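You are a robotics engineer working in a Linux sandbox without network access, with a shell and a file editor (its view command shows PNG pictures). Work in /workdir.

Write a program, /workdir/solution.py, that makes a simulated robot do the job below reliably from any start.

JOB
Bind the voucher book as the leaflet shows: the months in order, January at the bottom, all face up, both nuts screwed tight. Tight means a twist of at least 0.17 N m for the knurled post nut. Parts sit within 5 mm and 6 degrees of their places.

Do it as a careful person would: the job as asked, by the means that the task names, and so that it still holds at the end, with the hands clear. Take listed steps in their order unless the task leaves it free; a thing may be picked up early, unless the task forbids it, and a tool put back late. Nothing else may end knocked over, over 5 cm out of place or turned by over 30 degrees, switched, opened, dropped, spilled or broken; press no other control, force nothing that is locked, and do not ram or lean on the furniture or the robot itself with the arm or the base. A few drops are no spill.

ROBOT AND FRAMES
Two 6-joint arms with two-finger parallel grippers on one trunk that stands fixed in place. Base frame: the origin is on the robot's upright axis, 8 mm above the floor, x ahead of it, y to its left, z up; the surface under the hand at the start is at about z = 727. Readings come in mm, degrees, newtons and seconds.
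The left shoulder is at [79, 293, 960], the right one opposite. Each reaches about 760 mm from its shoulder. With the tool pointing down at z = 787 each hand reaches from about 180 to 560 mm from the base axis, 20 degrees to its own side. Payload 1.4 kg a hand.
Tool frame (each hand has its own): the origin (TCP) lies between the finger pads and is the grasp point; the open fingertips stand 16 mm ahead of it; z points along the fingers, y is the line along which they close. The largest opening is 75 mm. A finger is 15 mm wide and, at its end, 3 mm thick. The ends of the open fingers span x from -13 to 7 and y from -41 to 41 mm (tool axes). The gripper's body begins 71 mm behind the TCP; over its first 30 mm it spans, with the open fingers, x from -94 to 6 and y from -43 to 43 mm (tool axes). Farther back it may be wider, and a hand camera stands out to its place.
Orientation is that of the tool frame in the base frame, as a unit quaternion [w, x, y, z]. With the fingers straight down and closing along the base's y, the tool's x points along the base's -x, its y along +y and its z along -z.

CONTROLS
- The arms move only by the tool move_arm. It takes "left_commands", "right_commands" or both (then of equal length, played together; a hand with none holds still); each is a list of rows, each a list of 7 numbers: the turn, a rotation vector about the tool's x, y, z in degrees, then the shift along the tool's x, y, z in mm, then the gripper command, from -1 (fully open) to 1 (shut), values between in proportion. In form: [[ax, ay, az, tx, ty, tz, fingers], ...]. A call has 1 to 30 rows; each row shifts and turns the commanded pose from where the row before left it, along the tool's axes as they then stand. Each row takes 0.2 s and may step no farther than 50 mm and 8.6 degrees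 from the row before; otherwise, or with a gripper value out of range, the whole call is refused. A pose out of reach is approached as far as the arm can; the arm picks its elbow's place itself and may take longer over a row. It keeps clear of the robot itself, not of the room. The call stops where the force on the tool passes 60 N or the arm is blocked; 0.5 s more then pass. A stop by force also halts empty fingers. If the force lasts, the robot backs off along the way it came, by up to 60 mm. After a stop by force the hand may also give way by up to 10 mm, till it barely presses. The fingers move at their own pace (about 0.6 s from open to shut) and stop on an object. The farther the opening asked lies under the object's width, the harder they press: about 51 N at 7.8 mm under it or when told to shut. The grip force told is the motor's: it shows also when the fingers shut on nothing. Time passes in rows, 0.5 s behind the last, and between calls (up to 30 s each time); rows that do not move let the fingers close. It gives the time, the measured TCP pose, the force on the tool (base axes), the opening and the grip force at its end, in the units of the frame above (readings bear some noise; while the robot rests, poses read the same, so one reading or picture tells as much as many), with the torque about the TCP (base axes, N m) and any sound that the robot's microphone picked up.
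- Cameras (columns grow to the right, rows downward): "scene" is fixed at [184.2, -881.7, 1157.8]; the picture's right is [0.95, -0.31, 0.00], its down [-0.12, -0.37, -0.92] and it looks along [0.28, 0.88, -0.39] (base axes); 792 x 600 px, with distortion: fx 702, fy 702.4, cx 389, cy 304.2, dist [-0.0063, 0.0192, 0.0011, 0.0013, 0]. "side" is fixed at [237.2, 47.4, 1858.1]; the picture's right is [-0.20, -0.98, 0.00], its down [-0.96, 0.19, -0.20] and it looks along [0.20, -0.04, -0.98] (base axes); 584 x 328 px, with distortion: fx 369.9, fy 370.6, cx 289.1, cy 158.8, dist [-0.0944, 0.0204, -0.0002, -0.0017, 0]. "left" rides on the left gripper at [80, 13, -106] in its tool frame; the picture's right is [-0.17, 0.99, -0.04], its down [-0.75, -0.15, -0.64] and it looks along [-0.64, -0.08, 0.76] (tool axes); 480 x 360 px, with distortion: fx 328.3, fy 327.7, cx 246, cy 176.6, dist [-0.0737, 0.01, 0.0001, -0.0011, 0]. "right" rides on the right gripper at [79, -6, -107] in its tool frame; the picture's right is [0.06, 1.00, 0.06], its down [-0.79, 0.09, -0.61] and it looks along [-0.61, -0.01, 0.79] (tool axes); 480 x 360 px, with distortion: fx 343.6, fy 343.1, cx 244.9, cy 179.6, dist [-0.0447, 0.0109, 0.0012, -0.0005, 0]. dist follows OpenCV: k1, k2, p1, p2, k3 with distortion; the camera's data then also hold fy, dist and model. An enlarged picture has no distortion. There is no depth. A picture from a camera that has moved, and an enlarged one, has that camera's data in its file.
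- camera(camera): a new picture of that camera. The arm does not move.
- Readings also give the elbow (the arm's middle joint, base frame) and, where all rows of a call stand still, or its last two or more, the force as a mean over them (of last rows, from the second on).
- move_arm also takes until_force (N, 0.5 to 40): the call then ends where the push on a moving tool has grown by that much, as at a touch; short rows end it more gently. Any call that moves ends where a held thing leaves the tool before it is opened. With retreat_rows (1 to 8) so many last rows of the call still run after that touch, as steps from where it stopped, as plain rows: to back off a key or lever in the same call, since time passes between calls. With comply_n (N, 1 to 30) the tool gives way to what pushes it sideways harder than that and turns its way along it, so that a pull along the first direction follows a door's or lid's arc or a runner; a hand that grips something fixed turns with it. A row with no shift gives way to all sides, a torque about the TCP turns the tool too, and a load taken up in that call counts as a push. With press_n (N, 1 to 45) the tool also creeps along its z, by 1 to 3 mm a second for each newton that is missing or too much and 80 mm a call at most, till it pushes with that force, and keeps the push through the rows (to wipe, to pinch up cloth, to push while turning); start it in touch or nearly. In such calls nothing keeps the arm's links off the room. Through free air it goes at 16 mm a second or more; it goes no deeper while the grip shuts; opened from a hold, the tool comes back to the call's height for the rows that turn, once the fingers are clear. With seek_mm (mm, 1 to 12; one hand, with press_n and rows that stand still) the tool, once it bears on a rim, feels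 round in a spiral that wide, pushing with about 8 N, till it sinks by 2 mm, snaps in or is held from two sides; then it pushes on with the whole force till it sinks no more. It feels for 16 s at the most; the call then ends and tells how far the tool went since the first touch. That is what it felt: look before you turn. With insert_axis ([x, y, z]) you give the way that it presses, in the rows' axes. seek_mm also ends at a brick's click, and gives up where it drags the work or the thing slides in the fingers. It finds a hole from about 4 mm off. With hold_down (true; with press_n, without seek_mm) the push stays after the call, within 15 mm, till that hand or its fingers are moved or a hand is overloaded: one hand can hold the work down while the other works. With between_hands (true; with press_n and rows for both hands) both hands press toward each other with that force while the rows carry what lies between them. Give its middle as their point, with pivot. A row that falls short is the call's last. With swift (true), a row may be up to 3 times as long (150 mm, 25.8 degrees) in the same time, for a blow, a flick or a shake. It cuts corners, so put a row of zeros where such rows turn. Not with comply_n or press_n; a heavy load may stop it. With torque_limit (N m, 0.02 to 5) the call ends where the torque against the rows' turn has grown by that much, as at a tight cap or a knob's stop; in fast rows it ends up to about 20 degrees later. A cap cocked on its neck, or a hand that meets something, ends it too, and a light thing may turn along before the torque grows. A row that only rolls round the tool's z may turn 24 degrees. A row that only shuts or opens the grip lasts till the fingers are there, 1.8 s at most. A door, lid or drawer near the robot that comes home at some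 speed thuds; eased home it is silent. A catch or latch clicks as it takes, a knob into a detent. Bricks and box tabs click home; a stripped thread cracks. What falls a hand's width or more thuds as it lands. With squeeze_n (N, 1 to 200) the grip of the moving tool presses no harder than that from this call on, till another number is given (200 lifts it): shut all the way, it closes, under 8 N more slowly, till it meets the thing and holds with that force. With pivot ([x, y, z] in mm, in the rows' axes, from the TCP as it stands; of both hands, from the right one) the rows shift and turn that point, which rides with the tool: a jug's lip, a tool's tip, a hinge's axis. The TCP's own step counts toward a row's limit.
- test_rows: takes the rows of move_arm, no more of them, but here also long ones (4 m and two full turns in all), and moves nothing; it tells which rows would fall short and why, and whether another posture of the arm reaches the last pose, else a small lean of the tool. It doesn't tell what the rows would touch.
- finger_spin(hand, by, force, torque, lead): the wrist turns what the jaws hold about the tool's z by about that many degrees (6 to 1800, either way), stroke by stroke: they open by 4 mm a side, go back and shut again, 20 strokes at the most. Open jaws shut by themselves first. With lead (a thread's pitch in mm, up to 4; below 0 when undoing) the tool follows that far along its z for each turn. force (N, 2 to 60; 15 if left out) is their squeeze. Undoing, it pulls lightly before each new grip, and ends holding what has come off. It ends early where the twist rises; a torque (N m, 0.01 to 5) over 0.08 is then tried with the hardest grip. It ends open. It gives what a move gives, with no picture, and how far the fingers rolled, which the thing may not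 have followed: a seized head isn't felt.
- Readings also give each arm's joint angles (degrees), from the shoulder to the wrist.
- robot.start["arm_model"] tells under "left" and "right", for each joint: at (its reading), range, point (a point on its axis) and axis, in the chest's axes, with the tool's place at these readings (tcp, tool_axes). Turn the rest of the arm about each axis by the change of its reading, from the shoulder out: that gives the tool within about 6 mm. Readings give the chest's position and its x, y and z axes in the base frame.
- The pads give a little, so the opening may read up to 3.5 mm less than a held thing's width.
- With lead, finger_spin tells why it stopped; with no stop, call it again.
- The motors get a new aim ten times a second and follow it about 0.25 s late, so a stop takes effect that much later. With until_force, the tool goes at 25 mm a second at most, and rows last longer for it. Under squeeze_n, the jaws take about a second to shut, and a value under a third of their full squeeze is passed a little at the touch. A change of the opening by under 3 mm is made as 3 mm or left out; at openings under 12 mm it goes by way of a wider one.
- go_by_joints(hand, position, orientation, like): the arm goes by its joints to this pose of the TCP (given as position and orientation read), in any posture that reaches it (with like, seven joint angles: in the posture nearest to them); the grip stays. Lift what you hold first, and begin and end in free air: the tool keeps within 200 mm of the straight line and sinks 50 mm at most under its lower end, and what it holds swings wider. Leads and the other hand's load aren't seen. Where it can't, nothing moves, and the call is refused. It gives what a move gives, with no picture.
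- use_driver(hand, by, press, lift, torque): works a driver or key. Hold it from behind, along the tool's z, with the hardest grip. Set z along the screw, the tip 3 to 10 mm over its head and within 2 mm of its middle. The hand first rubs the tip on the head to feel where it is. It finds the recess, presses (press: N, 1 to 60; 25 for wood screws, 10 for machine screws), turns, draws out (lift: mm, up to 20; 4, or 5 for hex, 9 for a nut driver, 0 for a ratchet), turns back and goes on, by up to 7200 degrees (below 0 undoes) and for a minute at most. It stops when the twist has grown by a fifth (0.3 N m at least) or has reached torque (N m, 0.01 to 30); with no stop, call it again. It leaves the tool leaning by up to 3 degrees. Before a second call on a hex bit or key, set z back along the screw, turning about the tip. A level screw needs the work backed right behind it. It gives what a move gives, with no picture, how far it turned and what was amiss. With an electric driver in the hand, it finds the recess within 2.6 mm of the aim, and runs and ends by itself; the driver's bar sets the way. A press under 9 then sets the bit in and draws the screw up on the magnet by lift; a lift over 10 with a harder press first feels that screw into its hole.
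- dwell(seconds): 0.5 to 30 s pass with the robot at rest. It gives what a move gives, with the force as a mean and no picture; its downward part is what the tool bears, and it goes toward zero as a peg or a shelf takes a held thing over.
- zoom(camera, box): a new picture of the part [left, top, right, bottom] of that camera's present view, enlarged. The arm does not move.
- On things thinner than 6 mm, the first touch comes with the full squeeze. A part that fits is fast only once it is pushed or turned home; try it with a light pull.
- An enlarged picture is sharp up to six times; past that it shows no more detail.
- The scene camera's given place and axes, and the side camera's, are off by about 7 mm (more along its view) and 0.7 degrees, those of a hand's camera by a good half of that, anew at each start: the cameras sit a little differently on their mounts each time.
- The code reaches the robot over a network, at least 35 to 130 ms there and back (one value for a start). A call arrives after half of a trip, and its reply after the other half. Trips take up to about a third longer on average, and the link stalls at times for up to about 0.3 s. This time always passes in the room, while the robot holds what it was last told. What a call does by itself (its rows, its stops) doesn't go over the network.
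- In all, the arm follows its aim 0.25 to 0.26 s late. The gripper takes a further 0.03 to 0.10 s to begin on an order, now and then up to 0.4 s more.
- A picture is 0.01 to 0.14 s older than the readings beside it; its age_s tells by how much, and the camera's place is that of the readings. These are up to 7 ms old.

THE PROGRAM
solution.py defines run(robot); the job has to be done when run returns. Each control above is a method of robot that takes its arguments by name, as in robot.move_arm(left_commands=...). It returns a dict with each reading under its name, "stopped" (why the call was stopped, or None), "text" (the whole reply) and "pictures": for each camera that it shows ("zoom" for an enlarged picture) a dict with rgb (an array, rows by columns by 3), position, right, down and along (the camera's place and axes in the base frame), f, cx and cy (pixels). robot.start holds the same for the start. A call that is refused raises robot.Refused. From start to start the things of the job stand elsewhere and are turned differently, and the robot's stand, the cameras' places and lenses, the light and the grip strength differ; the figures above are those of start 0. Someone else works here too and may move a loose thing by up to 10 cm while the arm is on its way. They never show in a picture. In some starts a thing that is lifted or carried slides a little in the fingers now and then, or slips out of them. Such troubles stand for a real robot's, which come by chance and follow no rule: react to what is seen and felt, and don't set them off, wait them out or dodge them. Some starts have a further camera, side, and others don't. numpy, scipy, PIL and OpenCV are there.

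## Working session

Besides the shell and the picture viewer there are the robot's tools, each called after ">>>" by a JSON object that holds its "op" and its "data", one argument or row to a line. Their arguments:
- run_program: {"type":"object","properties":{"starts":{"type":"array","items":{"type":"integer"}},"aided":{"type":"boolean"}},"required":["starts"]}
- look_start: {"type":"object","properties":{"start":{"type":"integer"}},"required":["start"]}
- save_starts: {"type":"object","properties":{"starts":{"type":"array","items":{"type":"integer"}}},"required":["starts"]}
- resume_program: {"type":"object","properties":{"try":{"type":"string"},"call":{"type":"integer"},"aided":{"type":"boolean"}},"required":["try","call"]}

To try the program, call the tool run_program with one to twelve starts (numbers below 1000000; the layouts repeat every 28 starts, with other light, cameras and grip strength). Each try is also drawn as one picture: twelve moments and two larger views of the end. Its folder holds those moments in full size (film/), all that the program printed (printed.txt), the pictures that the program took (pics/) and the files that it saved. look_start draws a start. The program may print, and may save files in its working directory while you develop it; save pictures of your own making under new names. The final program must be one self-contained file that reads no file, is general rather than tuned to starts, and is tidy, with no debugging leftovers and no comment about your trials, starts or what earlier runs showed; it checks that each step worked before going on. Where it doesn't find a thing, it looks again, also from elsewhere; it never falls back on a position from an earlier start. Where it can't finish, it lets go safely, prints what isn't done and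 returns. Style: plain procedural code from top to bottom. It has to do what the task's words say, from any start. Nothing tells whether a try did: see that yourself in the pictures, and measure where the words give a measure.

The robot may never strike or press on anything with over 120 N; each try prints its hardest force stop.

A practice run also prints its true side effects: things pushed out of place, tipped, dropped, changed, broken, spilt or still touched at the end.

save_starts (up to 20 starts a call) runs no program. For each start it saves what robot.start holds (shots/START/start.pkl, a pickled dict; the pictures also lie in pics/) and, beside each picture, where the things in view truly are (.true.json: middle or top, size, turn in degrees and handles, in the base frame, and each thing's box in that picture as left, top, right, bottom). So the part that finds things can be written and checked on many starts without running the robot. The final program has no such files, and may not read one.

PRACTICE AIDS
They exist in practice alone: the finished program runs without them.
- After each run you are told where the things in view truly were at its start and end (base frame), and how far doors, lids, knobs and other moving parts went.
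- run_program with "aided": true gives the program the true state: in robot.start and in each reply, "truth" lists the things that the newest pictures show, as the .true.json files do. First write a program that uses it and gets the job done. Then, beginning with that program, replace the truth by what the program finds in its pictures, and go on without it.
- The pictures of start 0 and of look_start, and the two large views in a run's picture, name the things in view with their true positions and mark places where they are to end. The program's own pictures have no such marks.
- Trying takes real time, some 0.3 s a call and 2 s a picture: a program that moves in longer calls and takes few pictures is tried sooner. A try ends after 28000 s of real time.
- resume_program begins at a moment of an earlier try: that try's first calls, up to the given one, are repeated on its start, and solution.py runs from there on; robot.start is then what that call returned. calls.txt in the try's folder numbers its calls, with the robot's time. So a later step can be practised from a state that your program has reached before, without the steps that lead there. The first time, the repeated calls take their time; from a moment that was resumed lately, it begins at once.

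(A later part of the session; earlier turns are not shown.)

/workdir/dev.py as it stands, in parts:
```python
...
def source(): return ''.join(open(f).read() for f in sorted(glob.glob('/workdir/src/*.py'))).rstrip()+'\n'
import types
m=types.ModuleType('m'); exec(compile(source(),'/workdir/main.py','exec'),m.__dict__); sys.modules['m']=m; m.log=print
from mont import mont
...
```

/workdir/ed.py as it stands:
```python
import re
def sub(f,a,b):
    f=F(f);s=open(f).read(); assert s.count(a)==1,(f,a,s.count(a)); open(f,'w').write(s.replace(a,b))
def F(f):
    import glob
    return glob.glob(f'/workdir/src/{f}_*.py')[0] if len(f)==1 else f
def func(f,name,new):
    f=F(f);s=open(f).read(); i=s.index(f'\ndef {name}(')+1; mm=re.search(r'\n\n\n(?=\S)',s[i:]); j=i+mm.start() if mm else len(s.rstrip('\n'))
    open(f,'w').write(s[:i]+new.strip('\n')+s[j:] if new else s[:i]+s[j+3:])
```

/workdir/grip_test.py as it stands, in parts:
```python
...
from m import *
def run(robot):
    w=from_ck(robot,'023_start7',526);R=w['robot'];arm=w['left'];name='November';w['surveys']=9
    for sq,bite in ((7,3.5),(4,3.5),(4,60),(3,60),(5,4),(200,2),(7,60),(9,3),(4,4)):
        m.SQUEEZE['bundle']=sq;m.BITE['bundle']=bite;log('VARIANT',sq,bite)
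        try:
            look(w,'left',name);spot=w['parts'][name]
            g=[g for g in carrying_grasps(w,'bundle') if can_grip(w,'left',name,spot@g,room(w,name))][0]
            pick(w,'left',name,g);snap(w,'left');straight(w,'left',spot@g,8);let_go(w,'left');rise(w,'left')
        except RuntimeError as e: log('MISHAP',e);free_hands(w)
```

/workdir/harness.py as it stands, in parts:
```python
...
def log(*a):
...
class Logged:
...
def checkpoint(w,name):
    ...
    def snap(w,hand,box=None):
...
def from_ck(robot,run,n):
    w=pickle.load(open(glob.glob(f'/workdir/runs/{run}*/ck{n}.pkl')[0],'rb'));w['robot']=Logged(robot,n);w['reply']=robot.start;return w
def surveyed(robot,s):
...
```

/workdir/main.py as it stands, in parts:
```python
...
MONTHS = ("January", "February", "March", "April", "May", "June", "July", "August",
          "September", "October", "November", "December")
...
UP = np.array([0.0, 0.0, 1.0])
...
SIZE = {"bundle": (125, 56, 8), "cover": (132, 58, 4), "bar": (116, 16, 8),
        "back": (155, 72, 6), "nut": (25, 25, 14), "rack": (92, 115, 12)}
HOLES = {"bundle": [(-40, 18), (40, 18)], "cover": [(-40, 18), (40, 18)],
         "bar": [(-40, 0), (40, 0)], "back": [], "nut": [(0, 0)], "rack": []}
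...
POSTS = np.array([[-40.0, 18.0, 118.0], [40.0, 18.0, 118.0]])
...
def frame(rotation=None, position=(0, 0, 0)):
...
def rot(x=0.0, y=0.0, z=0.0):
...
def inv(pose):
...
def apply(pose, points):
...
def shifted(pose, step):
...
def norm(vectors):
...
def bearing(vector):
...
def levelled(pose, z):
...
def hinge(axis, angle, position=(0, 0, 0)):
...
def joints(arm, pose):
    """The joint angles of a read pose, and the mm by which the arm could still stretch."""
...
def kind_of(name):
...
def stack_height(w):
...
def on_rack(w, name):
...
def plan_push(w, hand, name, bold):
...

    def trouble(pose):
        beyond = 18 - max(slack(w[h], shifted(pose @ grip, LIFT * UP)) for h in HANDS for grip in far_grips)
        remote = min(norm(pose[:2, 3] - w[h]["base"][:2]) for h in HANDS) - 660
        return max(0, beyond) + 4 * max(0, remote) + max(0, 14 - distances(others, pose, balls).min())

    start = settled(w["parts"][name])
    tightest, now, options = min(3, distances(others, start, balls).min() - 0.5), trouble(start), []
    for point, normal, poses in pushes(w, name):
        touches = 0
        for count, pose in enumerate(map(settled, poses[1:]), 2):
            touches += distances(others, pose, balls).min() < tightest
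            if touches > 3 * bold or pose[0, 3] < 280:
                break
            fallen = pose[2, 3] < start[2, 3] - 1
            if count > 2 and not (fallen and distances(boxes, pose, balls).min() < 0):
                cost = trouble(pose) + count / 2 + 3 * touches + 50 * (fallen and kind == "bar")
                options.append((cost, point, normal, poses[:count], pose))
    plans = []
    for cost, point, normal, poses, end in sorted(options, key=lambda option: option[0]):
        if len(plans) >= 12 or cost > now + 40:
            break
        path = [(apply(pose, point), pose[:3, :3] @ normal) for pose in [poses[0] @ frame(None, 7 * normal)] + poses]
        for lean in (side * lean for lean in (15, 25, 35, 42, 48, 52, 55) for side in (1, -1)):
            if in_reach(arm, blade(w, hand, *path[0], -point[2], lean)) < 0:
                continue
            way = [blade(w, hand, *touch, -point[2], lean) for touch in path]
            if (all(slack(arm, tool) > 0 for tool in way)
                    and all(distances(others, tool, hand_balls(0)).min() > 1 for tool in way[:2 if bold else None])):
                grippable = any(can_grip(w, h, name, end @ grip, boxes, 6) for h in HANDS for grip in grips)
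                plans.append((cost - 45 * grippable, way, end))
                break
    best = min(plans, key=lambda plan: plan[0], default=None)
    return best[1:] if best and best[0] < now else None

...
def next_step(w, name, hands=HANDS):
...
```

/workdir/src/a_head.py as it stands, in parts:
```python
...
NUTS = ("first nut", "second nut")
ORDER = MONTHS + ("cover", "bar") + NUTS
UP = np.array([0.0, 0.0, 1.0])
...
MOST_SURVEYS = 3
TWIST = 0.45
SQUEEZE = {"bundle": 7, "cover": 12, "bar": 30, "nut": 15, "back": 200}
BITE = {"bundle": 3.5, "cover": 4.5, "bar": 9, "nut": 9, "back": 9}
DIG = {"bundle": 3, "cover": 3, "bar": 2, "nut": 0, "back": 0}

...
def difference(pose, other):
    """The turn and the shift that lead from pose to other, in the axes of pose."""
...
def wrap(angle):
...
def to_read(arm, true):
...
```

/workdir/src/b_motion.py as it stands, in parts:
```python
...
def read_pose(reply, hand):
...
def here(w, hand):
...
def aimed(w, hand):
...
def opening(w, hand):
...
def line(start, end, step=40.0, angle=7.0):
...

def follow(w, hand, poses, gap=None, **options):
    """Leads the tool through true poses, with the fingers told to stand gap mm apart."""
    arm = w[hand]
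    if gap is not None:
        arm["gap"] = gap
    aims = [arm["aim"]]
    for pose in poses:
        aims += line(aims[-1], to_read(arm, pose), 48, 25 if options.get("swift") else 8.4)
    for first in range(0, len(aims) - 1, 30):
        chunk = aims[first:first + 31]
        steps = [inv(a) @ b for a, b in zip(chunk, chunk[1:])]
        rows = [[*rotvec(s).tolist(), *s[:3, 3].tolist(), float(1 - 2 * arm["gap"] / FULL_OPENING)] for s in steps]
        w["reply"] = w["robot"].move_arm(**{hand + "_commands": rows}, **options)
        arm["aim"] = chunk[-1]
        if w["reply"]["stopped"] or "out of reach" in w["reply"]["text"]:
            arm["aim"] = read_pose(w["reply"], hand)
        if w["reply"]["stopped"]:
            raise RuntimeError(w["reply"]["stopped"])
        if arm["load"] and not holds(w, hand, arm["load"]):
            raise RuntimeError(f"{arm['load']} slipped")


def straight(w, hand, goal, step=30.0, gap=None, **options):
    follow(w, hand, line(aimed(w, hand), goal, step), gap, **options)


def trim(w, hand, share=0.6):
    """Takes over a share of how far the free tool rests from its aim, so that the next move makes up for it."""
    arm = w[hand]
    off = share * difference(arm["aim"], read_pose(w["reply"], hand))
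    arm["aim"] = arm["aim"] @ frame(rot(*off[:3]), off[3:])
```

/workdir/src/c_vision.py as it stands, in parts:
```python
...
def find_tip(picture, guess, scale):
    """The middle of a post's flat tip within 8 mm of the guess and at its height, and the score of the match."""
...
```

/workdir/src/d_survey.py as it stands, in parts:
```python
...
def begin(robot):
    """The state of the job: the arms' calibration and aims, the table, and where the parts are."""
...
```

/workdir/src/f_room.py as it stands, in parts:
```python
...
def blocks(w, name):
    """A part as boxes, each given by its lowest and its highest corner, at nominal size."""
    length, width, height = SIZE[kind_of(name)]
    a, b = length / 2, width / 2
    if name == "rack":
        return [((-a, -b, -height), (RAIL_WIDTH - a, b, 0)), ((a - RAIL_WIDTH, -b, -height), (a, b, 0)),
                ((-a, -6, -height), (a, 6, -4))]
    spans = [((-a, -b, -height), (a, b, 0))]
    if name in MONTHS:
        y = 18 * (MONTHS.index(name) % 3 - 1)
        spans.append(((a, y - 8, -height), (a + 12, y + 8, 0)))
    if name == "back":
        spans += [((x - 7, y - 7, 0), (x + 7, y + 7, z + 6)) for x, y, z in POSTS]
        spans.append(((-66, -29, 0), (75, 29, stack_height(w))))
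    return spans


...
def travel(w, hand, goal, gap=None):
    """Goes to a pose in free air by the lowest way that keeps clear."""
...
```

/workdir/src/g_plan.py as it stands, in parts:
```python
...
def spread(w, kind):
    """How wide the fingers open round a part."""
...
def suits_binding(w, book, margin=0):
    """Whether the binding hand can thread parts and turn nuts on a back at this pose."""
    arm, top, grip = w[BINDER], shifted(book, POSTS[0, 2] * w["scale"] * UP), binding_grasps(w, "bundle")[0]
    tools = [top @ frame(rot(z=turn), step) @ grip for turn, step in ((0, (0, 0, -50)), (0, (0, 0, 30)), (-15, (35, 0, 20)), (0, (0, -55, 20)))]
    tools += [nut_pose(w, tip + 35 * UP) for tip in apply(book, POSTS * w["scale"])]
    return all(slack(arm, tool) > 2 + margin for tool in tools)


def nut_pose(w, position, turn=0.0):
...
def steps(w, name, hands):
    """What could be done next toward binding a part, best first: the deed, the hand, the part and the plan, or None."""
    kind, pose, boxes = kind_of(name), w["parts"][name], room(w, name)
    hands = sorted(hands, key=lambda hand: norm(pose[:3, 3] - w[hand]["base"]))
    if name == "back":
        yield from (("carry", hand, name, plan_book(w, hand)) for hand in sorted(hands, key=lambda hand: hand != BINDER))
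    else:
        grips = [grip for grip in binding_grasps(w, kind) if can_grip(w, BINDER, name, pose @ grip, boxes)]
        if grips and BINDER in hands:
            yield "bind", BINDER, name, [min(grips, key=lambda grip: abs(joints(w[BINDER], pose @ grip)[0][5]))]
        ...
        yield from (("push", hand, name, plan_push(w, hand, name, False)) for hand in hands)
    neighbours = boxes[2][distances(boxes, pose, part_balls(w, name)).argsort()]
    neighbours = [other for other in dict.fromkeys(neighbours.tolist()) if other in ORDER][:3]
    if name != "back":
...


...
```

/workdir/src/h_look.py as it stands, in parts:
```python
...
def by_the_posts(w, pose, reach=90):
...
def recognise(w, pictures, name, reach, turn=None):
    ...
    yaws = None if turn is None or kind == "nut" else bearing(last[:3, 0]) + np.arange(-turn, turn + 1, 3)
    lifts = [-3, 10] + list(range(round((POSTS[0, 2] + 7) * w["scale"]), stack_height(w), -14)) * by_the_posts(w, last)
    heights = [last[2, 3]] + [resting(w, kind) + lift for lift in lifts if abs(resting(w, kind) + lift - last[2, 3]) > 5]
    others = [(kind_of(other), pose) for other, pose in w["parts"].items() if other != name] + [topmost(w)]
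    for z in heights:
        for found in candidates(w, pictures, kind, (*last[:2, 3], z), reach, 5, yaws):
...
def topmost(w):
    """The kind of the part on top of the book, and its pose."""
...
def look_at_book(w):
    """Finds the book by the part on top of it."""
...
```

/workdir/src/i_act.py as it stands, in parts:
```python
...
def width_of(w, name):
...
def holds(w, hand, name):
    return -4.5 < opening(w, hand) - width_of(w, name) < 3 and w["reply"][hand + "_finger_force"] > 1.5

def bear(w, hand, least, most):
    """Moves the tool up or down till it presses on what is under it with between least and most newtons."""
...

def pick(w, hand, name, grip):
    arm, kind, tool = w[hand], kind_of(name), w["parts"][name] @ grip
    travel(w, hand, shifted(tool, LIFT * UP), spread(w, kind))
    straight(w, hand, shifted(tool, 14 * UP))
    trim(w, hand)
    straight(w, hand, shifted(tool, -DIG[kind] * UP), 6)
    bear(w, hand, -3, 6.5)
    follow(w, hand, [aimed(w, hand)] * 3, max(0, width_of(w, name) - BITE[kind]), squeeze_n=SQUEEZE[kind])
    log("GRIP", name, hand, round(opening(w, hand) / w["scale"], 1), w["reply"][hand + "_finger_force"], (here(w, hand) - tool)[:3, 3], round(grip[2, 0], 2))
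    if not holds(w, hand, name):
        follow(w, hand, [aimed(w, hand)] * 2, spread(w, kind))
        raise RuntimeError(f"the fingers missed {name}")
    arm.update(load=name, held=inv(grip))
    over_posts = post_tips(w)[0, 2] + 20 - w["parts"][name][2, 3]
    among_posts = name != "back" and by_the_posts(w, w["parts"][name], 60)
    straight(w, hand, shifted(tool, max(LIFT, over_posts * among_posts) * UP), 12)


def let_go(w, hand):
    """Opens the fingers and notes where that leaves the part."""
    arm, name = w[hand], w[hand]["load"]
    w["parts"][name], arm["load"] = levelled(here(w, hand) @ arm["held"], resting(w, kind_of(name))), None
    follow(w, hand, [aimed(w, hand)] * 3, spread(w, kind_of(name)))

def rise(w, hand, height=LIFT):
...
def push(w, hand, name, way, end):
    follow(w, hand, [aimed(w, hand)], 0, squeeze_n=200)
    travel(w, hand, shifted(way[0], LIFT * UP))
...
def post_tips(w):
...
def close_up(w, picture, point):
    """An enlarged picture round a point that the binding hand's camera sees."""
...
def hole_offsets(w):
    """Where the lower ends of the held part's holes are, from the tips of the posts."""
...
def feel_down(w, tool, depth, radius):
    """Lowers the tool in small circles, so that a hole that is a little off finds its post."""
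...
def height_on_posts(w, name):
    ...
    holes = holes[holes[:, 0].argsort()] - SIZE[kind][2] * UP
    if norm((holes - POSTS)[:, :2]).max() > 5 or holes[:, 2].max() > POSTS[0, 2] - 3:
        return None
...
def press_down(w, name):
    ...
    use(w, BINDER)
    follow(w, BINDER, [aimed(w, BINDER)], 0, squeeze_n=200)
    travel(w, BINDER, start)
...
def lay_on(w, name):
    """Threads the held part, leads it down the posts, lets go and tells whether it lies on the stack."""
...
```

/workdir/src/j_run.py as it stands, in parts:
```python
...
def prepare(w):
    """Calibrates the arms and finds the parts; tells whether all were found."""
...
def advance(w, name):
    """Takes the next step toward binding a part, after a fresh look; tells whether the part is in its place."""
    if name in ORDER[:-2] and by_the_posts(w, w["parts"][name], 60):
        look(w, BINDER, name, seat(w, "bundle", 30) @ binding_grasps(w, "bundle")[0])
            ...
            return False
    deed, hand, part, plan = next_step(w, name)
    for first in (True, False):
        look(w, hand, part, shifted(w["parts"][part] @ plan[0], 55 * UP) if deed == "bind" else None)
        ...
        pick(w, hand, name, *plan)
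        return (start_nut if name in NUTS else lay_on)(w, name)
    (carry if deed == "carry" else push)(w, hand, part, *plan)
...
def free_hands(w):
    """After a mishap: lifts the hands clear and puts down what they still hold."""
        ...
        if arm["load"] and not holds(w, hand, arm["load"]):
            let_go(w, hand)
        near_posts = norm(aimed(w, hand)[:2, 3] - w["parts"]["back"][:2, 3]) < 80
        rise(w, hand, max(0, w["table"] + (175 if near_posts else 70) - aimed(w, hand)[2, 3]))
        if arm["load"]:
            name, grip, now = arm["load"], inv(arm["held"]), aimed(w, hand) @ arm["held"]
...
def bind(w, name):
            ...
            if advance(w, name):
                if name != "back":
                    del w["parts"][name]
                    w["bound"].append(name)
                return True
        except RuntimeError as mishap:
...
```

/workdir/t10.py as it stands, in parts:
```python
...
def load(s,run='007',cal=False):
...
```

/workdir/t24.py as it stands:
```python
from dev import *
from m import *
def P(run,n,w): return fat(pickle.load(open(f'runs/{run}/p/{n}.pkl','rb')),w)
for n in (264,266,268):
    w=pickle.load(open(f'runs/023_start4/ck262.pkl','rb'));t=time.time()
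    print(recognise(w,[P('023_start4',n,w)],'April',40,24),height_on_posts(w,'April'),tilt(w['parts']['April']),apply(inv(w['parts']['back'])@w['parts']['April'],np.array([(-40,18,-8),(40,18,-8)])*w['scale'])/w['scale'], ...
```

```bash
cd /workdir && python - <<'E'
from ed import *
sub('h','''    lifts = [-3, 10] + list(range(round((POSTS[0, 2] + 7) * w["scale"]), stack_height(w), -14)) * by_the_posts(w, last)
''','''    lifts = [-3, 10]
    if by_the_posts(w, last):
        lifts += range(round((POSTS[0, 2] + 7) * w["scale"]), stack_height(w), -14)
''')
sub('dev.py',"import types\n","import types,linecache\nlinecache.cache['/workdir/main.py']=(0,None,source().splitlines(True),'/workdir/main.py')\n")
func('g','pushes','''
def pushes(w, hand, name):
    """Ways to push a part: the touch's point and normal in its frame, the fingers' roll, and the poses that it runs through."""
    kind, scale = kind_of(name), w["scale"]
    a, b, height = np.array(SIZE[kind]) * scale / (2, 2, 1)
    pose = levelled(w["parts"][name], w["parts"][name][2, 3])
    if on_rack(w, name):
        rack = w["parts"]["rack"]
        far = np.sign(pose[:3, 1] @ rack[:3, 1])
        x = np.clip(apply(inv(pose), rack[:3, 3])[0], -8, 8)
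        yield (np.array([x, far * b, 1 - 0.9 * height]), np.array([0, far, 0]), 0,
               [shifted(pose, -rack[:3, 1] * step) for step in range(0, 150, 10)])
        return

    def slide(point, force):
        spin = np.cross(point, force)[2] / (0.55 * math.hypot(a, b)) ** 2
        share = 10 / norm(force + np.cross(spin * UP, point))
        return hinge("z", math.degrees(spin * share), force * share)

    touches = [((x * a, side * b), (0, side)) for side in (-1, 1) for x in (0, -0.2, 0.2, -0.45, 0.45, -0.75, 0.75)]
    touches += [((side * a, y * b), (side, 0)) for side in (-1, 1) for y in ((0,) if b < 20 else (-0.6, 0, 0.6))
                if side < 0 or name not in MONTHS or abs(y * b / 18 - (MONTHS.index(name) % 3 - 1)) > 0.5]
    for (point, normal), slant in itertools.product(touches, (0, -28, 28)):
        point, normal = np.r_[point, -height], np.r_[normal, 0]
        step = slide(point, rot(z=slant) @ -normal)
        yield point, normal, 0, list(itertools.accumulate([pose] + [step] * (6 if normal[0] else 11), np.matmul))
    for (x, y), slant in itertools.product(HOLES[kind] if kind != "nut" else [], (0, -20, 20)):
        point, poses = np.array([x * scale, y * scale, -4]), [pose]
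        inward = rot(z=bearing(w[hand]["base"] - apply(pose, point)) + slant)[:, 0]
        for _ in range(11):
            poses.append(poses[-1] @ slide(point, inward @ poses[-1][:3, :3]))
        yield point, -inward @ pose[:3, :3], 33, poses
''')
sub('g','for point, normal, poses in pushes(w, name):','for point, normal, roll, poses in pushes(w, hand, name):')
sub('g','+ 50 * (fallen and kind == "bar")','+ 50 * (fallen and kind == "bar") + roll / 3')
sub('g','options.append((cost, point, normal, poses[:count], pose))','options.append((cost, point, normal, roll, poses[:count], pose))')
sub('g','for cost, point, normal, poses, end in','for cost, point, normal, roll, poses, end in')
sub('g','frame(None, 7 * normal)]','frame(None, (3 if roll else 7) * normal)]')
sub('g','*path[0], -point[2], lean))','*path[0], -point[2], lean, roll))')
sub('g','*touch, -point[2], lean)','*touch, -point[2], lean, roll)')
E
python t24.py; cat > t25.py <<'E'
from dev import *
from m import *
cks=sorted(int(re.findall(r'ck(\d+)',f)[0]) for f in glob.glob('runs/023_start16/ck*'))
for c in cks[-15:]:
    w=pickle.load(open(f'runs/023_start16/ck{c}.pkl','rb'));t=time.time();P=w['parts']['February']
    d,h,n,pl=next_step(w,'February');b=w[h]['base'][:2]
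    print(c,P[:2,3],round(bearing(P[:3,0])),round(norm(P[:2,3]-b)),norm(apply(P,np.array([(-40,18,0),(40,18,0)])*w['scale'])[:,:2]-b),d,h,n,pl[1][:2,3],round(bearing(pl[1][:3,0])),joints(w[h],pl[0][0])[0].round() if d=='push' else '',pl[0][0][2,:3] if d=='push' else '',round(time.time()-t,1))
E
python t25.py
```

```text
SEEN April 0.69 [ 20.37   4.69  -0.6    2.81  -7.43 106.48]
True None 20.898833841115 [[-36.63  14.76 115.28]
 [ 43.1   15.61 108.73]] 0.748680830001831
SEEN April 0.8 [ 26.65   6.01  -1.39   0.5   -5.07 101.35]
True [87.99 79.47] 27.318951885749176 [[-38.77  17.45 112.88]
 [ 40.77  18.01 104.36]] 1.0420517921447754
SEEN April 0.69 [ 6.83  6.3  -0.19 -1.   -3.57 98.89]
True [79.55 70.78] 9.291503173456897 [[-41.17  18.1  103.66]
 [ 38.35  18.88  94.88]] 0.9473342895507812
128 [772.62 184.5 ] -98 722 [739.45 741.69] push left February [762.29 156.4 ] -61 [  1.  -1.  15.  22.  -4. -87.] [ 0.   -0.79 -0.62] 1.0
137 [766.13 155.93] -61 721 [709.71 759.79] push left February [692.6  195.36] -7 [ -4.   1.  13.  26.  -3. -55.] [-0.43 -0.66 -0.62] 0.6
146 [768.99 143.89] -47 726 [704.54 768.28] push left February [745.48 157.15] -22 [ -5.   5.  21.  22.  -3. -55.] [-0.43 -0.66 -0.62] 2.7
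163 [771.42 144.58] -47 728 [707.12 770.45] push left February [760.92 150.48] -34 [ -5.   3.  17.  24.  -3. -55.] [-0.43 -0.66 -0.62] 1.0
180 [775.57 145.42] -46 732 [710.11 774.49] push left February [764.86 151.42] -32 [ -5.   0.  12.  26.  -3. -55.] [-0.43 -0.66 -0.62] 0.8
189 [775.19 142.3 ] -46 732 [710.39 774.78] push left February [764.5  148.35] -33 [ -6.   0.  11.  27.  -3. -55.] [-0.43 -0.66 -0.62] 0.9
198 [778.48 132.86] -42 738 [712.64 780.48] push left February [765.41 123.83] -6 [ -4.   0.  18.  21.  -4. -87.] [ 0.   -0.79 -0.62] 0.8
207 [780.84 133.48] -42 740 [714.83 782.64] push left February [762.46 130.32] -12 [ -6.   2.  18.  19.  -3. -55.] [-0.45 -0.69 -0.57] 0.7
216 [783.88 130.36] -38 743 [716.36 786.43] push left February [764.99 127.23] -9 [ -7.   1.  16.  21.  -3. -55.] [-0.45 -0.69 -0.57] 0.9
225 [766.51 118.89] -11 729 [689.3  767.56] push left February [777.63 177.85] -11 [-15.  -4.  11.  20.  -2. -89.] [ 0.   -0.82 -0.57] 0.6
234 [761.64 106.71] -4 728 [685.94 763.02] push left February [763.5  124.18] -13 [-16.  -3.  10.  25.  -2. -88.] [ 0.   -0.79 -0.62] 0.5
243 [766.78 127.79] -34 727 [697.64 770.32] push left February [761.76 118.  ] -13 [ -4.   7.  29.  20.  -4. -86.] [ 0.   -0.74 -0.67] 0.6
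252 [760.13 113.8 ] -9 724 [683.81 761.88] push left February [772.5  192.84] -9 [-15.  -1.  16.  17.  -2. -89.] [ 0.   -0.82 -0.57] 0.4
261 [762.09 157.58] -40 716 [691.31 759.22] push left February [747.32 250.3 ] 6 [-12.   4.  28.  11.  -3. -88.] [ 0.   -0.82 -0.57] 0.6
270 [771.26 156.79] -37 726 [698.77 768.47] push left February [752.14 167.25] -20 [ -5.   1.  10.  33.  -3. -54.] [-0.4  -0.62 -0.67] 0.9
```

>>> {"op": "resume_program", "data": {
  "try": "023_start7",
  "call": 526
}}

```text
start 7: the program ran to its end; ended at 1112 s after 96 calls; force stops 0; side effects: none; picture: runs/029_start7/film.png
truly, at the start (base frame, mm): voucher book back middle [535.0, 57.0, 791.0], turned -82.0 degrees; january receipt bundle middle [569.0, -100.0, 734.0], turned -85.0 degrees; february receipt bundle middle [709.0, 413.0, 734.0], turned -69.0 degrees; march receipt bundle middle [420.0, -309.0, 734.0], turned -111.0 degrees; april receipt bundle middle [536.0, 267.0, 734.0], turned -83.0 degrees; may receipt bundle middle [682.0, -269.0, 734.0], turned -57.0 degrees; june receipt bundle middle [379.0, 456.0, 734.0], turned -62.0 degrees; july receipt bundle middle [427.0, -116.0, 734.0], turned -73.0 degrees; august receipt bundle middle [623.0, 295.0, 734.0], turned -83.0 degrees; september receipt bundle middle [399.0, 272.0, 734.0], turned -93.0 degrees; october receipt bundle middle [577.0, -302.0, 734.0], turned -81.0 degrees; november receipt bundle middle [536.0, 465.0, 734.0], turned -91.0 degrees; december receipt bundle middle [681.0, -89.0, 734.0], turned -84.0 degrees; voucher book cover middle [632.0, 103.0, 744.0], turned 90.0 degrees; clamp bar middle [710.0, 83.0, 740.0], turned 100.0 degrees; knurled post nut middle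 [397.0, 13.0, 737.0], turned -75.0 degrees
truly, at the end (base frame, mm): voucher book back middle [294.0, 113.0, 791.0], turned -122.0 degrees; january receipt bundle middle [295.0, 114.0, 741.0], turned -122.0 degrees; february receipt bundle middle [297.0, 114.0, 749.0], turned -122.0 degrees; march receipt bundle middle [296.0, 111.0, 757.0], turned -121.0 degrees; april receipt bundle middle [294.0, 113.0, 765.0], turned -121.0 degrees; may receipt bundle middle [297.0, 114.0, 772.0], turned -121.0 degrees; june receipt bundle middle [297.0, 112.0, 780.0], turned -121.0 degrees; july receipt bundle middle [294.0, 115.0, 788.0], turned -121.0 degrees; august receipt bundle middle [296.0, 115.0, 796.0], turned -122.0 degrees; september receipt bundle middle [297.0, 112.0, 804.0], turned -122.0 degrees; october receipt bundle middle [295.0, 114.0, 812.0], turned -122.0 degrees; november receipt bundle middle [537.0, 468.0, 734.0], turned -91.0 degrees; december receipt bundle middle [684.0, -89.0, 734.0], turned -84.0 degrees; voucher book cover middle [632.0, 103.0, 744.0], turned 90.0 degrees; clamp bar middle [710.0, 83.0, 740.0], turned 100.0 degrees; knurled post nut middle [397.0, 13.0, 737.0], turned -75.0 degrees
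```

```bash
cd /workdir; ./L | grep -E -B2 -A1 "GRIP|VARIANT" | grep -E "GRIP|VAR|MISH|squeeze|gap=[345]" | cut -c1-150
```

```text
VARIANT 7 3.5
 #533 t=947.6 l n=3 {'squeeze_n': 7} p=[533.2, 461.2, 745.9] F=[-0.49, -0.13, 2.2]  gap=50.7 grip=2.3 
GRIP November left 51.8 2.3 [-2.05 -1. -2.67] 0.0
 #534 t=948.8 l n=3 p=[534.8, 462.1, 777.9] F=[-0.5, -0.3, -1.7]  gap=50.7 grip=2.7 
VARIANT 4 3.5
 #546 t=973.0 l n=3 {'squeeze_n': 4} p=[535.7, 464.1, 746.4] F=[-0.04, 0.06, 2.11]  gap=49.9 grip=3.7 
GRIP November left 51.0 3.7 [ 0.2 -0.31 -1.77] 0.0
VARIANT 4 60
 #556 t=999.0 l n=3 {'squeeze_n': 4} p=[536.2, 463.6, 747.3] F=[2.01, 1.54, 5.11]  gap=59.4 grip=2.7 
GRIP November left 60.7 2.7 [-0.13 -0.77 -1.33] 0.0
VARIANT 3 60
 #566 t=1021.0 l n=3 {'squeeze_n': 3} p=[534.6, 462.7, 746.9] F=[2.7, 1.64, 4.44]  gap=54.8 grip=5.9 
GRIP November left 56.0 5.9 [-1.74 -1.76 -1.69] 0.0
 #567 t=1022.2 l n=3 p=[536.6, 463.7, 778.5] F=[-3.8, -1.9, 0.5]  gap=54.3 grip=3.0 
VARIANT 5 4
 #580 t=1048.1 l n=3 p=[533.9, 464.1, 802.2] F=[-4.5, -1.1, 1.6]  gap=49.9 grip=4.1 
VARIANT 200 2
 #587 t=1060.9 l n=3 {'squeeze_n': 200} p=[532.9, 471.4, 744.3] F=[-0.26, -0.04, 1.6]  gap=51.9 grip=2.7 
GRIP November left 53.1 2.7 [-0.87 0.45 -2.09] 0.0
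 #588 t=1062.1 l n=3 p=[533.2, 469.9, 775.7] F=[1.3, -0.2, -1.8]  gap=51.9 grip=2.0 
VARIANT 7 60
 #599 t=1080.3 l n=3 {'squeeze_n': 7} p=[535.6, 467.9, 747.6] F=[-0.88, 0.28, 5.05]  gap=47.0 grip=5.4 
GRIP November left 48.1 5.4 [-1.63 -0.41 -0.86] 0.0
VARIANT 9 3
 #608 t=1096.4 l n=3 {'squeeze_n': 9} p=[534.3, 470.5, 744.3] F=[-0.21, -0.18, 1.92]  gap=50.1 grip=3.0 
GRIP November left 51.2 3.0 [-0.42 -0.65 -1.99] 0.0
VARIANT 4 4
 #617 t=1107.1 l n=3 {'squeeze_n': 4} p=[533.4, 472.5, 744.1] F=[-2.56, -0.81, 1.96]  gap=54.9 grip=4.1 
GRIP November left 56.1 4.1 [-0.23 0.59 -2.44] 0.0
 #618 t=1108.3 l n=3 p=[533.0, 472.2, 775.0] F=[-0.6, 0.0, -1.1]  gap=54.9 grip=4.0 
```

```bash
cd /workdir && ./L | grep -A12 "VARIANT 5 4" | cut -c1-200 | tail -6; python - <<'E'
from ed import *
sub('a','"bundle": 7, "cover": 12','"bundle": 5, "cover": 12')
sub('a','BITE = {"bundle": 3.5,','BITE = {"bundle": 2.5,')
sub('a','DIG = {"bundle": 3, "cover": 3,','DIG = {"bundle": 3.5, "cover": 3.5,')
func('b','follow','''
def follow(w, hand, poses, gap=None, **options):
    """Leads the tool through true poses, with the fingers told to stand gap mm apart.

    Tells whether it ended at a force or torque that was asked for; any other stop raises.
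    """
    arm = w[hand]
    if gap is not None:
        arm["gap"] = gap
    aims = [arm["aim"]]
    for pose in poses:
        still = np.array_equal(pose, aimed(w, hand))
        aims += [arm["aim"]] if still else line(aims[-1], to_read(arm, pose), 48, 25 if options.get("swift") else 8.4)
    for first in range(0, len(aims) - 1, 30):
        chunk = aims[first:first + 31]
        rows = [[*difference(a, b).round(6).tolist(), float(1 - 2 * arm["gap"] / FULL_OPENING)] for a, b in zip(chunk, chunk[1:])]
        w["reply"] = w["robot"].move_arm(**{hand + "_commands": rows}, **options)
        arm["aim"], stopped = chunk[-1], w["reply"]["stopped"]
        if stopped or "out of reach" in w["reply"]["text"]:
            arm["aim"] = read_pose(w["reply"], hand)
        if stopped and ("until_force" in options or "torque_limit" in options):
            return True
        if stopped:
            raise RuntimeError(stopped)
        if arm["load"] and not holds(w, hand, arm["load"]):
            raise RuntimeError(f"{arm['load']} slipped")
    return False


def fingers(w, hand, gap, **options):
    follow(w, hand, [aimed(w, hand)] * 3, gap, **options)
''')
sub('b','''        still = np.array_equal(pose, aimed(w, hand))
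        aims += [arm["aim"]] if still else line(aims[-1], to_read(arm, pose), 48, 25 if options.get("swift") else 8.4)
''','''        aim = arm["aim"] if np.array_equal(pose, start) else to_read(arm, pose)
        aims += line(aims[-1], aim, 48, 25 if options.get("swift") else 8.4)
''')
sub('b','    aims = [arm["aim"]]\n','    aims, start = [arm["aim"]], aimed(w, hand)\n')
sub('i','-4.5 < opening','-5.5 < opening')
sub('i','_finger_force"] > 1.5','_finger_force"] > 1.0')
func('i','pick','''
def pick(w, hand, name, grip):
    """Grips a part lightly, with the fingertips barely touching the table, and lifts it."""
    arm, kind, tool, width = w[hand], kind_of(name), w["parts"][name] @ grip, width_of(w, name)
    travel(w, hand, shifted(tool, LIFT * UP), spread(w, kind))
    straight(w, hand, shifted(tool, 14 * UP))
    trim(w, hand)
    straight(w, hand, shifted(tool, -DIG[kind] * UP), 6)
    bear(w, hand, -3, 3.2)
    fingers(w, hand, max(0, width - BITE[kind]), squeeze_n=SQUEEZE[kind])
    log("GRIP", name, hand, round(opening(w, hand) / w["scale"], 1), w["reply"][hand + "_finger_force"], (here(w, hand) - tool)[:3, 3], round(grip[2, 0], 2))
    if kind in ("bundle", "cover") and abs(opening(w, hand) - width) > 1.3:
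        bowed = opening(w, hand) < width
        fingers(w, hand, width + 5, squeeze_n=15)
        fingers(w, hand, width - BITE[kind], squeeze_n=SQUEEZE[kind] * (0.65 if bowed else 1.5))
        log("GRIP AGAIN", round(opening(w, hand) / w["scale"], 1), w["reply"][hand + "_finger_force"])
    if not holds(w, hand, name):
        raise RuntimeError(f"the fingers missed {name}")
    arm.update(load=name, held=inv(grip))
    over_posts = post_tips(w)[0, 2] + 20 - w["parts"][name][2, 3]
    among_posts = name != "back" and by_the_posts(w, w["parts"][name], 60)
    straight(w, hand, shifted(tool, max(LIFT, over_posts * among_posts) * UP), 12)
''')
sub('i','follow(w, hand, [aimed(w, hand)] * 3, spread(w, kind_of(name)))','fingers(w, hand, spread(w, kind_of(name)))')
sub('i','follow(w, hand, [aimed(w, hand)], 0, squeeze_n=200)','fingers(w, hand, 0, squeeze_n=200)')
sub('i','follow(w, BINDER, [aimed(w, BINDER)], 0, squeeze_n=200)','fingers(w, BINDER, 0, squeeze_n=200)')
sub('i','.max() > 5 or holes[:, 2].max() > POSTS[0, 2] - 3:','.max() > 7:')
sub('f','''        spans += [((x - 7, y - 7, 0), (x + 7, y + 7, z + 6)) for x, y, z in POSTS]''','''        half = 13 if "bar" in w["bound"] else 7
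        spans += [((x - half, y - half, 0), (x + half, y + half, z + half)) for x, y, z in POSTS]''')
open('src/ii_nuts.py','w').write('''

# ---------------------------------------------------------------- the nuts

def see_nut(w, picture, guess):
    """The pose of a nut near the fingers, from an enlarged picture."""
    enlarged, results = close_up(w, picture, guess[:3, 3] - 5 * UP), []
    for step in ((0, 0, 0), (4, 0, 0), (-4, 0, 0), (0, 4, 0), (0, -4, 0)):
        result = {"pose": shifted(guess, step)}
        for _ in range(2):
            result = fit([enlarged], "nut", w["scale"], result["pose"], 1, 1.5)
        results.append(result)
        if result["score"] > 0.85:
            break
    best = max(results, key=lambda result: result["score"])
    log("NUT", round(best["score"], 2), (best["pose"] - guess)[:3, 3], (inv(picture["tool"]) @ best["pose"])[:3, 3])
    if best["score"] < 0.6:
        raise RuntimeError("the nut isn't between the fingers")
    return best["pose"]


def turned(w, pose, angle):
    """The tool's pose after it has turned a nut clockwise by an angle."""
    return frame(rot(z=-angle) @ pose[:3, :3], pose[:3, 3] - angle / 360 * LEAD * w["scale"] * UP)


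def start_nut(w, name):
    """Sets the held nut on its post, gives it half a turn and tries by a light pull whether the thread has taken."""
    arm, post = w[BINDER], NUTS.index(name)

    def over(height):
        tool = nut_pose(w, post_tips(w)[post], STROKE / 2)
        return shifted(tool, tool[:3, 3] + height * UP - apply(tool @ arm["held"], -SIZE["nut"][2] * w["scale"] * UP))

    travel(w, BINDER, over(22))
    for attempt in range(4):
        straight(w, BINDER, over(30), 5)
        free_pull = -w["reply"][BINDER + "_wrist_force"][2]
        picture, guess = snap(w, BINDER), post_tips(w)[post]
        arm["held"] = inv(picture["tool"]) @ see_nut(w, picture, picture["tool"] @ arm["held"])
        tip, score = find_tip(close_up(w, picture, guess), guess, w["scale"])
        log("TIP", tip - guess, round(score, 2))
        if score < 0.27:
            break
        w["parts"]["back"] = shifted(w["parts"]["back"], tip - guess)
        for height in (18, 11, 7, 4.5):
            straight(w, BINDER, over(height), 15)
            trim(w, BINDER, 0.5)
        log("OVER", hole_offsets(w)[post])
        feel_down(w, over(3), 6 + attempt, 1.2 + 0.5 * attempt)
        bear(w, BINDER, 4, 10)
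        log("DOWN", hole_offsets(w)[post], w["reply"][BINDER + "_wrist_force"][2])
        seated, tool = here(w, BINDER) @ arm["held"], aimed(w, BINDER)
        follow(w, BINDER, [turned(w, tool, angle) for angle in range(12, STROKE + 1, 12)], swift=True)
        straight(w, BINDER, turned(w, over(6), STROKE), 3)
        log("PULL", free_pull, w["reply"][BINDER + "_wrist_force"][2], hole_offsets(w)[post])
        if -w["reply"][BINDER + "_wrist_force"][2] > free_pull + 1.8:
            straight(w, BINDER, turned(w, over(-1), STROKE), 3)
            let_go(w, BINDER)
            w["parts"][name] = levelled(seated, seated[2, 3])
            return True
        rise(w, BINDER, 16)
        follow(w, BINDER, [turned(w, over(22), angle) for angle in range(STROKE, -1, -20)], swift=True)
    free_hands(w)
    look_at_book(w)
    return False


def reach_for_nut(w, name):
    """Brings the open fingers round a nut on its post, turned back for a stroke, and gives the tool's pose there."""
    def tool():
        return nut_pose(w, w["parts"][name][:3, 3] + 5.5 * UP, STROKE / 2)

    if norm(aimed(w, BINDER)[:3, 3] - tool()[:3, 3]) > 15:
        use(w, BINDER)
        travel(w, BINDER, shifted(tool(), 22 * UP), spread(w, "nut"))
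        w["parts"][name] = see_nut(w, snap(w, BINDER), w["parts"][name])
    back = STROKE / 2 - wrap(bearing(aimed(w, BINDER)[:3, 0]) - bearing(tool()[:3, 0]) + STROKE / 2)
    angles = np.linspace(back, 0, 2 + int(abs(back) / 21))[1:]
    follow(w, BINDER, [aimed(w, BINDER)] + [turned(w, tool(), angle) for angle in angles], spread(w, "nut"), swift=True)
    seen = see_nut(w, snap(w, BINDER), w["parts"][name])
    w["parts"][name] = frame(None, (seen + w["parts"][name])[:3, 3] / 2)
    return tool()


def tighten(w, name):
    """Turns a nut in small steps, pressing the book to the table; tells whether the twist was reached."""
    straight(w, BINDER, turned(w, reach_for_nut(w, name), 28))
    fingers(w, BINDER, 0, squeeze_n=200)
    free = aimed(w, BINDER)
    bear(w, BINDER, 17, 30)
    pressed = aimed(w, BINDER)
    for angle in range(7, 120, 7):
        follow(w, BINDER, [turned(w, pressed, angle)])
        twist = w["reply"][BINDER + "_moment"][2]
        if twist > TWIST:
            break
    log("TWIST", twist, angle)
    follow(w, BINDER, [turned(w, free, angle - 6)] * 3, spread(w, "nut"))
    return twist > TWIST


def screw_down(w, name):
    """Turns a nut down its thread, stroke by stroke; tells whether it is tight on the bar."""
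    for _ in range(24):
        tool = shifted(reach_for_nut(w, name), -UP)
        gap = w["parts"][name][2, 3] - topmost(w)[1][2, 3] - SIZE["nut"][2] * w["scale"]
        log("GAP", round(gap, 1))
        stroke = [aimed(w, BINDER)] + [turned(w, tool, angle) for angle in range(20, STROKE + 1, 20)]
        if not follow(w, BINDER, stroke, 0, swift=True, squeeze_n=SQUEEZE["nut"], torque_limit=0.12):
            w["parts"][name] = turned(w, w["parts"][name], STROKE)
        elif gap < 3.5 and tighten(w, name):
            rise(w, BINDER)
            return True
    return False
''')
sub('a','TWIST = 0.45\n','LEAD, STROKE, TWIST = 1.0, 180, 0.45\n')
sub('g','tools += [nut_pose(w, tip + 35 * UP) for tip in apply(book, POSTS * w["scale"])]','tools += [nut_pose(w, tip + height * UP, turn) for tip in apply(book, POSTS * w["scale"])\n              for height, turn in ((50, STROKE / 2), (20, 0), (20, -STROKE / 2))]')
sub('j','''    deed, hand, part, plan = next_step(w, name)
    for first''','''    if name in NUTS and w["parts"][name][2, 3] > post_tips(w)[0, 2] and norm(w["parts"][name][:2, 3] - post_tips(w)[NUTS.index(name), :2]) < 10:
        return screw_down(w, name)
    deed, hand, part, plan = next_step(w, name)
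    for first''')
sub('j','return (start_nut if name in NUTS else lay_on)(w, name)','return start_nut(w, name) and screw_down(w, name) if name in NUTS else lay_on(w, name)')
sub('j','''            let_go(w, hand)
        near''','''            let_go(w, hand)
        elif not arm["load"] and opening(w, hand) > 3 and w["reply"][hand + "_finger_force"] > 1:
            fingers(w, hand, min(FULL_OPENING, opening(w, hand) + 15), squeeze_n=200)
        near''')
sub('j','''                if name != "back":
                    del w["parts"][name]
                    w["bound"].append(name)
''','''                if name in LAYERS:
                    del w["parts"][name]
                if name in ORDER:
                    w["bound"].append(name)
''')
sub('j','name in ORDER[:-2]','name in LAYERS')
sub('a','ORDER = MONTHS + ("cover", "bar") + NUTS','LAYERS = MONTHS + ("cover", "bar")\nORDER = LAYERS + NUTS')
sub('g','if other in ORDER][:3]','if other in ORDER and other not in w["bound"]][:3]')
open('src/j_run.py','a').write('''

def run(robot):
    w = begin(robot)
    try:
        if not prepare(w):
            print("Not found:", ", ".join(name for name in ("back",) + ORDER if name not in w["parts"]))
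        else:
            finish(w)
    except (RuntimeError, robot.Refused) as trouble:
        print("Stopped:", trouble)


def finish(w):
    for name in ("back",) * (not w["bound"]) + ORDER[len(w["bound"]):]:
        if not bind(w, name):
            break
    else:
        checkpoint(w, "again")
        log("AGAIN", tighten(w, NUTS[0]))
    free_hands(w)
    for hand in HANDS:
        use(w, hand)
    left = ORDER[len(w["bound"]):]
    print("Not bound: " + ", ".join(left) if left else "The book is bound and both nuts are tight.")
''')
sub('harness.py',"w['robot']=Logged(robot,n);w['reply']=robot.start;return w","w['robot']=Logged(robot,n);w['reply']=robot.start;w.setdefault('surveys',0);return w")
E
cat > R <<'E'
#!/bin/bash
# ./R run call [parts...]: driver that resumes from a checkpoint
run=$1; n=$2; shift; shift
cat > /workdir/solution.py <<F
import sys; sys.path.insert(0,'/workdir')
from harness import *
def run(robot):
    w=from_ck(robot,'$run',$n);names=[x.replace('_',' ') for x in "$*".split()]
    if not names: return m.finish(w)
    for n in names:
        if not m.bind(w,n): break
    checkpoint(w,'end')
F
E
chmod +x R; cat > full_dev.py <<'E'
import sys; sys.path.insert(0,'/workdir')
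from harness import *
def run(robot):
    m.run(Logged(robot))
E
./R 023_start16 128 February
```

```text
 #578 t=1044.2 l n=3 p=[535.7, 464.3, 746.5] F=[-6.9, -2.5, 1.8]  gap=69.0 grip=0.2 
 #579 t=1046.9 l n=3 {'squeeze_n': 5} p=[534.5, 463.6, 747.5] F=[-1.65, -0.62, 3.04]  gap=49.9 grip=3.9 stopped in row 3 (left hand): the held thing left the tool; the commanded pose is now the measur
MISHAP stopped in row 3 (left hand): the held thing left the tool; the commanded pose is now the measured one
 #580 t=1048.1 l n=3 p=[533.9, 464.1, 802.2] F=[-4.5, -1.1, 1.6]  gap=49.9 grip=4.1 
 #581 t=1048.9 r n=1 p=[261.1, -410.2, 963.8] F=[0.39, 0.08, -0.05]  gap=69.6 grip=0.2 
VARIANT 200 2
```

>>> {"op": "resume_program", "data": {
  "try": "023_start16",
  "call": 128
}}

```text
start 16: the program ran to its end; ended at 614 s after 143 calls; force stops 0; side effects: none; picture: runs/030_start16/film.png
truly, at the start (base frame, mm): voucher book back middle [516.0, -92.0, 791.0], turned -94.0 degrees; january receipt bundle middle [481.0, -271.0, 734.0], turned -100.0 degrees; february receipt bundle middle [784.0, 162.0, 734.0], turned -100.0 degrees; march receipt bundle middle [257.0, -397.0, 734.0], turned -96.0 degrees; april receipt bundle middle [572.0, 98.0, 734.0], turned -116.0 degrees; may receipt bundle middle [538.0, -490.0, 734.0], turned -111.0 degrees; june receipt bundle middle [404.0, 309.0, 734.0], turned -73.0 degrees; july receipt bundle middle [339.0, -236.0, 734.0], turned -91.0 degrees; august receipt bundle middle [670.0, 80.0, 734.0], turned -104.0 degrees; september receipt bundle middle [401.0, 111.0, 734.0], turned -109.0 degrees; october receipt bundle middle [365.0, -449.0, 734.0], turned -125.0 degrees; november receipt bundle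 middle [542.0, 287.0, 734.0], turned -105.0 degrees; december receipt bundle middle [616.0, -239.0, 734.0], turned -113.0 degrees; voucher book cover middle [614.0, -65.0, 744.0], turned -102.0 degrees; clamp bar middle [681.0, -68.0, 746.0], turned -95.0 degrees; knurled post nut middle [449.0, -73.0, 737.0], turned -125.0 degrees
truly, at the end (base frame, mm): voucher book back middle [336.0, 168.0, 791.0], turned -122.0 degrees; january receipt bundle middle [340.0, 169.0, 741.0], turned -122.0 degrees; february receipt bundle middle [769.0, 157.0, 734.0], turned -15.0 degrees; march receipt bundle middle [257.0, -397.0, 734.0], turned -96.0 degrees; april receipt bundle middle [572.0, 98.0, 734.0], turned -116.0 degrees; may receipt bundle middle [538.0, -490.0, 734.0], turned -111.0 degrees; june receipt bundle middle [404.0, 309.0, 734.0], turned -73.0 degrees; july receipt bundle middle [339.0, -236.0, 734.0], turned -91.0 degrees; august receipt bundle middle [667.0, 81.0, 734.0], turned -102.0 degrees; september receipt bundle middle [401.0, 111.0, 734.0], turned -109.0 degrees; october receipt bundle middle [365.0, -449.0, 734.0], turned -125.0 degrees; november receipt bundle middle [542.0, 287.0, 734.0], turned -105.0 degrees; december receipt bundle middle [616.0, -239.0, 734.0], turned -113.0 degrees; voucher book cover middle [614.0, -65.0, 744.0], turned -102.0 degrees; clamp bar middle [681.0, -68.0, 746.0], turned -95.0 degrees; knurled post nut middle [449.0, -73.0, 737.0], turned -125.0 degrees
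```

```bash
cd /workdir; ./S; ./R 023_start4 262 April May June
```

```text
CK 128 February 136
SEEN February 0.94 [-0.92 -0.21 -0.16 -0.42 3.85 0.34]
STEP February push left
CK 138 February 155
SEEN February 0.79 [1.15 0.95 -16.29 -1.74 4.21 0.81]
STEP February push left
CK 148 February 169
SEEN February 0.71 [1.69 1.66 -31.78 -7.84 14.34 -1.49]
STEP February push left
CK 158 February 189
SEEN February 0.95 [0.19 0.9 -8.91 3.38 1.78 -2.29]
STEP February push left
CK 168 February 207
SEEN February 0.96 [0.13 0.95 -29.28 0.57 6.99 -2.73]
STEP February push left
CK 178 February 222
SEEN February 0.93 [-0.09 1.01 0. 8.56 -12.52 -2.67]
STEP February push left
CK 188 February 241
SEEN February 0.96 [-0.11 0.96 -6.74 -1.58 3.46 -2.74]
STEP February push left
CK 198 February 258
SEEN February 0.95 [-0.01 0.99 -5.21 -2.9 3.05 -2.75]
STEP February push left
CK 208 February 273
SEEN February 0.84 [0.38 -0.1 -7.03 -0.27 -1.22 -3.97]
STEP February push left
CK 218 February 288
SEEN February 0.99 [0.3 0.33 2.64 3.89 2.63 -3.83]
STEP February push left
CK 228 February 303
SEEN February 0.98 [0.29 0.39 5.59 3.03 -9.92 -3.9 ]
STEP February push left
CK 237 February 322
SEEN February 0.99 [0.09 0.92 0.53 23.82 -6.27 -2.97]
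STEP February push left
CK 245 February 334
SEEN February 0.86 [0.04 0.45 -5.69 -1.04 -18.72 0.29]
SEEN February 0.94 [-0.02 0.43 0.11 0.14 -1.77 -3.5 ]
STEP February push left
CK 258 February 356
SEEN February 0.82 [0.08 0.47 -7.8 53.21 -22.02 0.47]
SEEN February 0.93 [0.11 0.32 -0.1 -1.19 -2.03 -4.17]
STEP February push left
CK 271 end 379
```

>>> {"op": "resume_program", "data": {
  "try": "023_start4",
  "call": 262
}}

```text
start 4: the program ran to its end; ended at 812 s after 186 calls; force stops 0; side effects: none; picture: runs/031_start4/film.png
truly, at the start (base frame, mm): voucher book back middle [481.0, 113.0, 799.0], turned -87.0 degrees; january receipt bundle middle [549.0, -80.0, 746.0], turned -85.0 degrees; february receipt bundle middle [705.0, 427.0, 746.0], turned -109.0 degrees; march receipt bundle middle [355.0, -225.0, 746.0], turned -52.0 degrees; april receipt bundle middle [517.0, 306.0, 746.0], turned -85.0 degrees; may receipt bundle middle [667.0, -248.0, 746.0], turned -87.0 degrees; june receipt bundle middle [368.0, 431.0, 746.0], turned -82.0 degrees; july receipt bundle middle [463.0, -100.0, 746.0], turned -76.0 degrees; august receipt bundle middle [609.0, 296.0, 746.0], turned -82.0 degrees; september receipt bundle middle [401.0, 282.0, 746.0], turned -85.0 degrees; october receipt bundle middle [553.0, -268.0, 746.0], turned -102.0 degrees; november receipt bundle middle [473.0, 478.0, 746.0], turned -87.0 degrees; december receipt bundle middle [649.0, -86.0, 746.0], turned -73.0 degrees; voucher book cover middle [604.0, 118.0, 756.0], turned -90.0 degrees; clamp bar middle [646.0, 166.0, 758.0], turned -79.0 degrees; knurled post nut middle [390.0, 95.0, 748.0], turned -108.0 degrees
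truly, at the end (base frame, mm): voucher book back middle [306.0, 188.0, 799.0], turned -104.0 degrees; january receipt bundle middle [308.0, 189.0, 752.0], turned -104.0 degrees; february receipt bundle middle [309.0, 189.0, 760.0], turned -104.0 degrees; march receipt bundle middle [310.0, 187.0, 767.0], turned -104.0 degrees; april receipt bundle middle [309.0, 190.0, 774.0], turned -104.0 degrees; may receipt bundle middle [310.0, 190.0, 782.0], turned -104.0 degrees; june receipt bundle middle [310.0, 186.0, 789.0], turned -104.0 degrees; july receipt bundle middle [463.0, -100.0, 746.0], turned -76.0 degrees; august receipt bundle middle [609.0, 296.0, 746.0], turned -82.0 degrees; september receipt bundle middle [401.0, 282.0, 746.0], turned -85.0 degrees; october receipt bundle middle [553.0, -268.0, 746.0], turned -102.0 degrees; november receipt bundle middle [473.0, 478.0, 746.0], turned -87.0 degrees; december receipt bundle middle [649.0, -86.0, 746.0], turned -73.0 degrees; voucher book cover middle [604.0, 118.0, 756.0], turned -90.0 degrees; clamp bar middle [646.0, 166.0, 758.0], turned -79.0 degrees; knurled post nut middle [390.0, 95.0, 748.0], turned -108.0 degrees
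```

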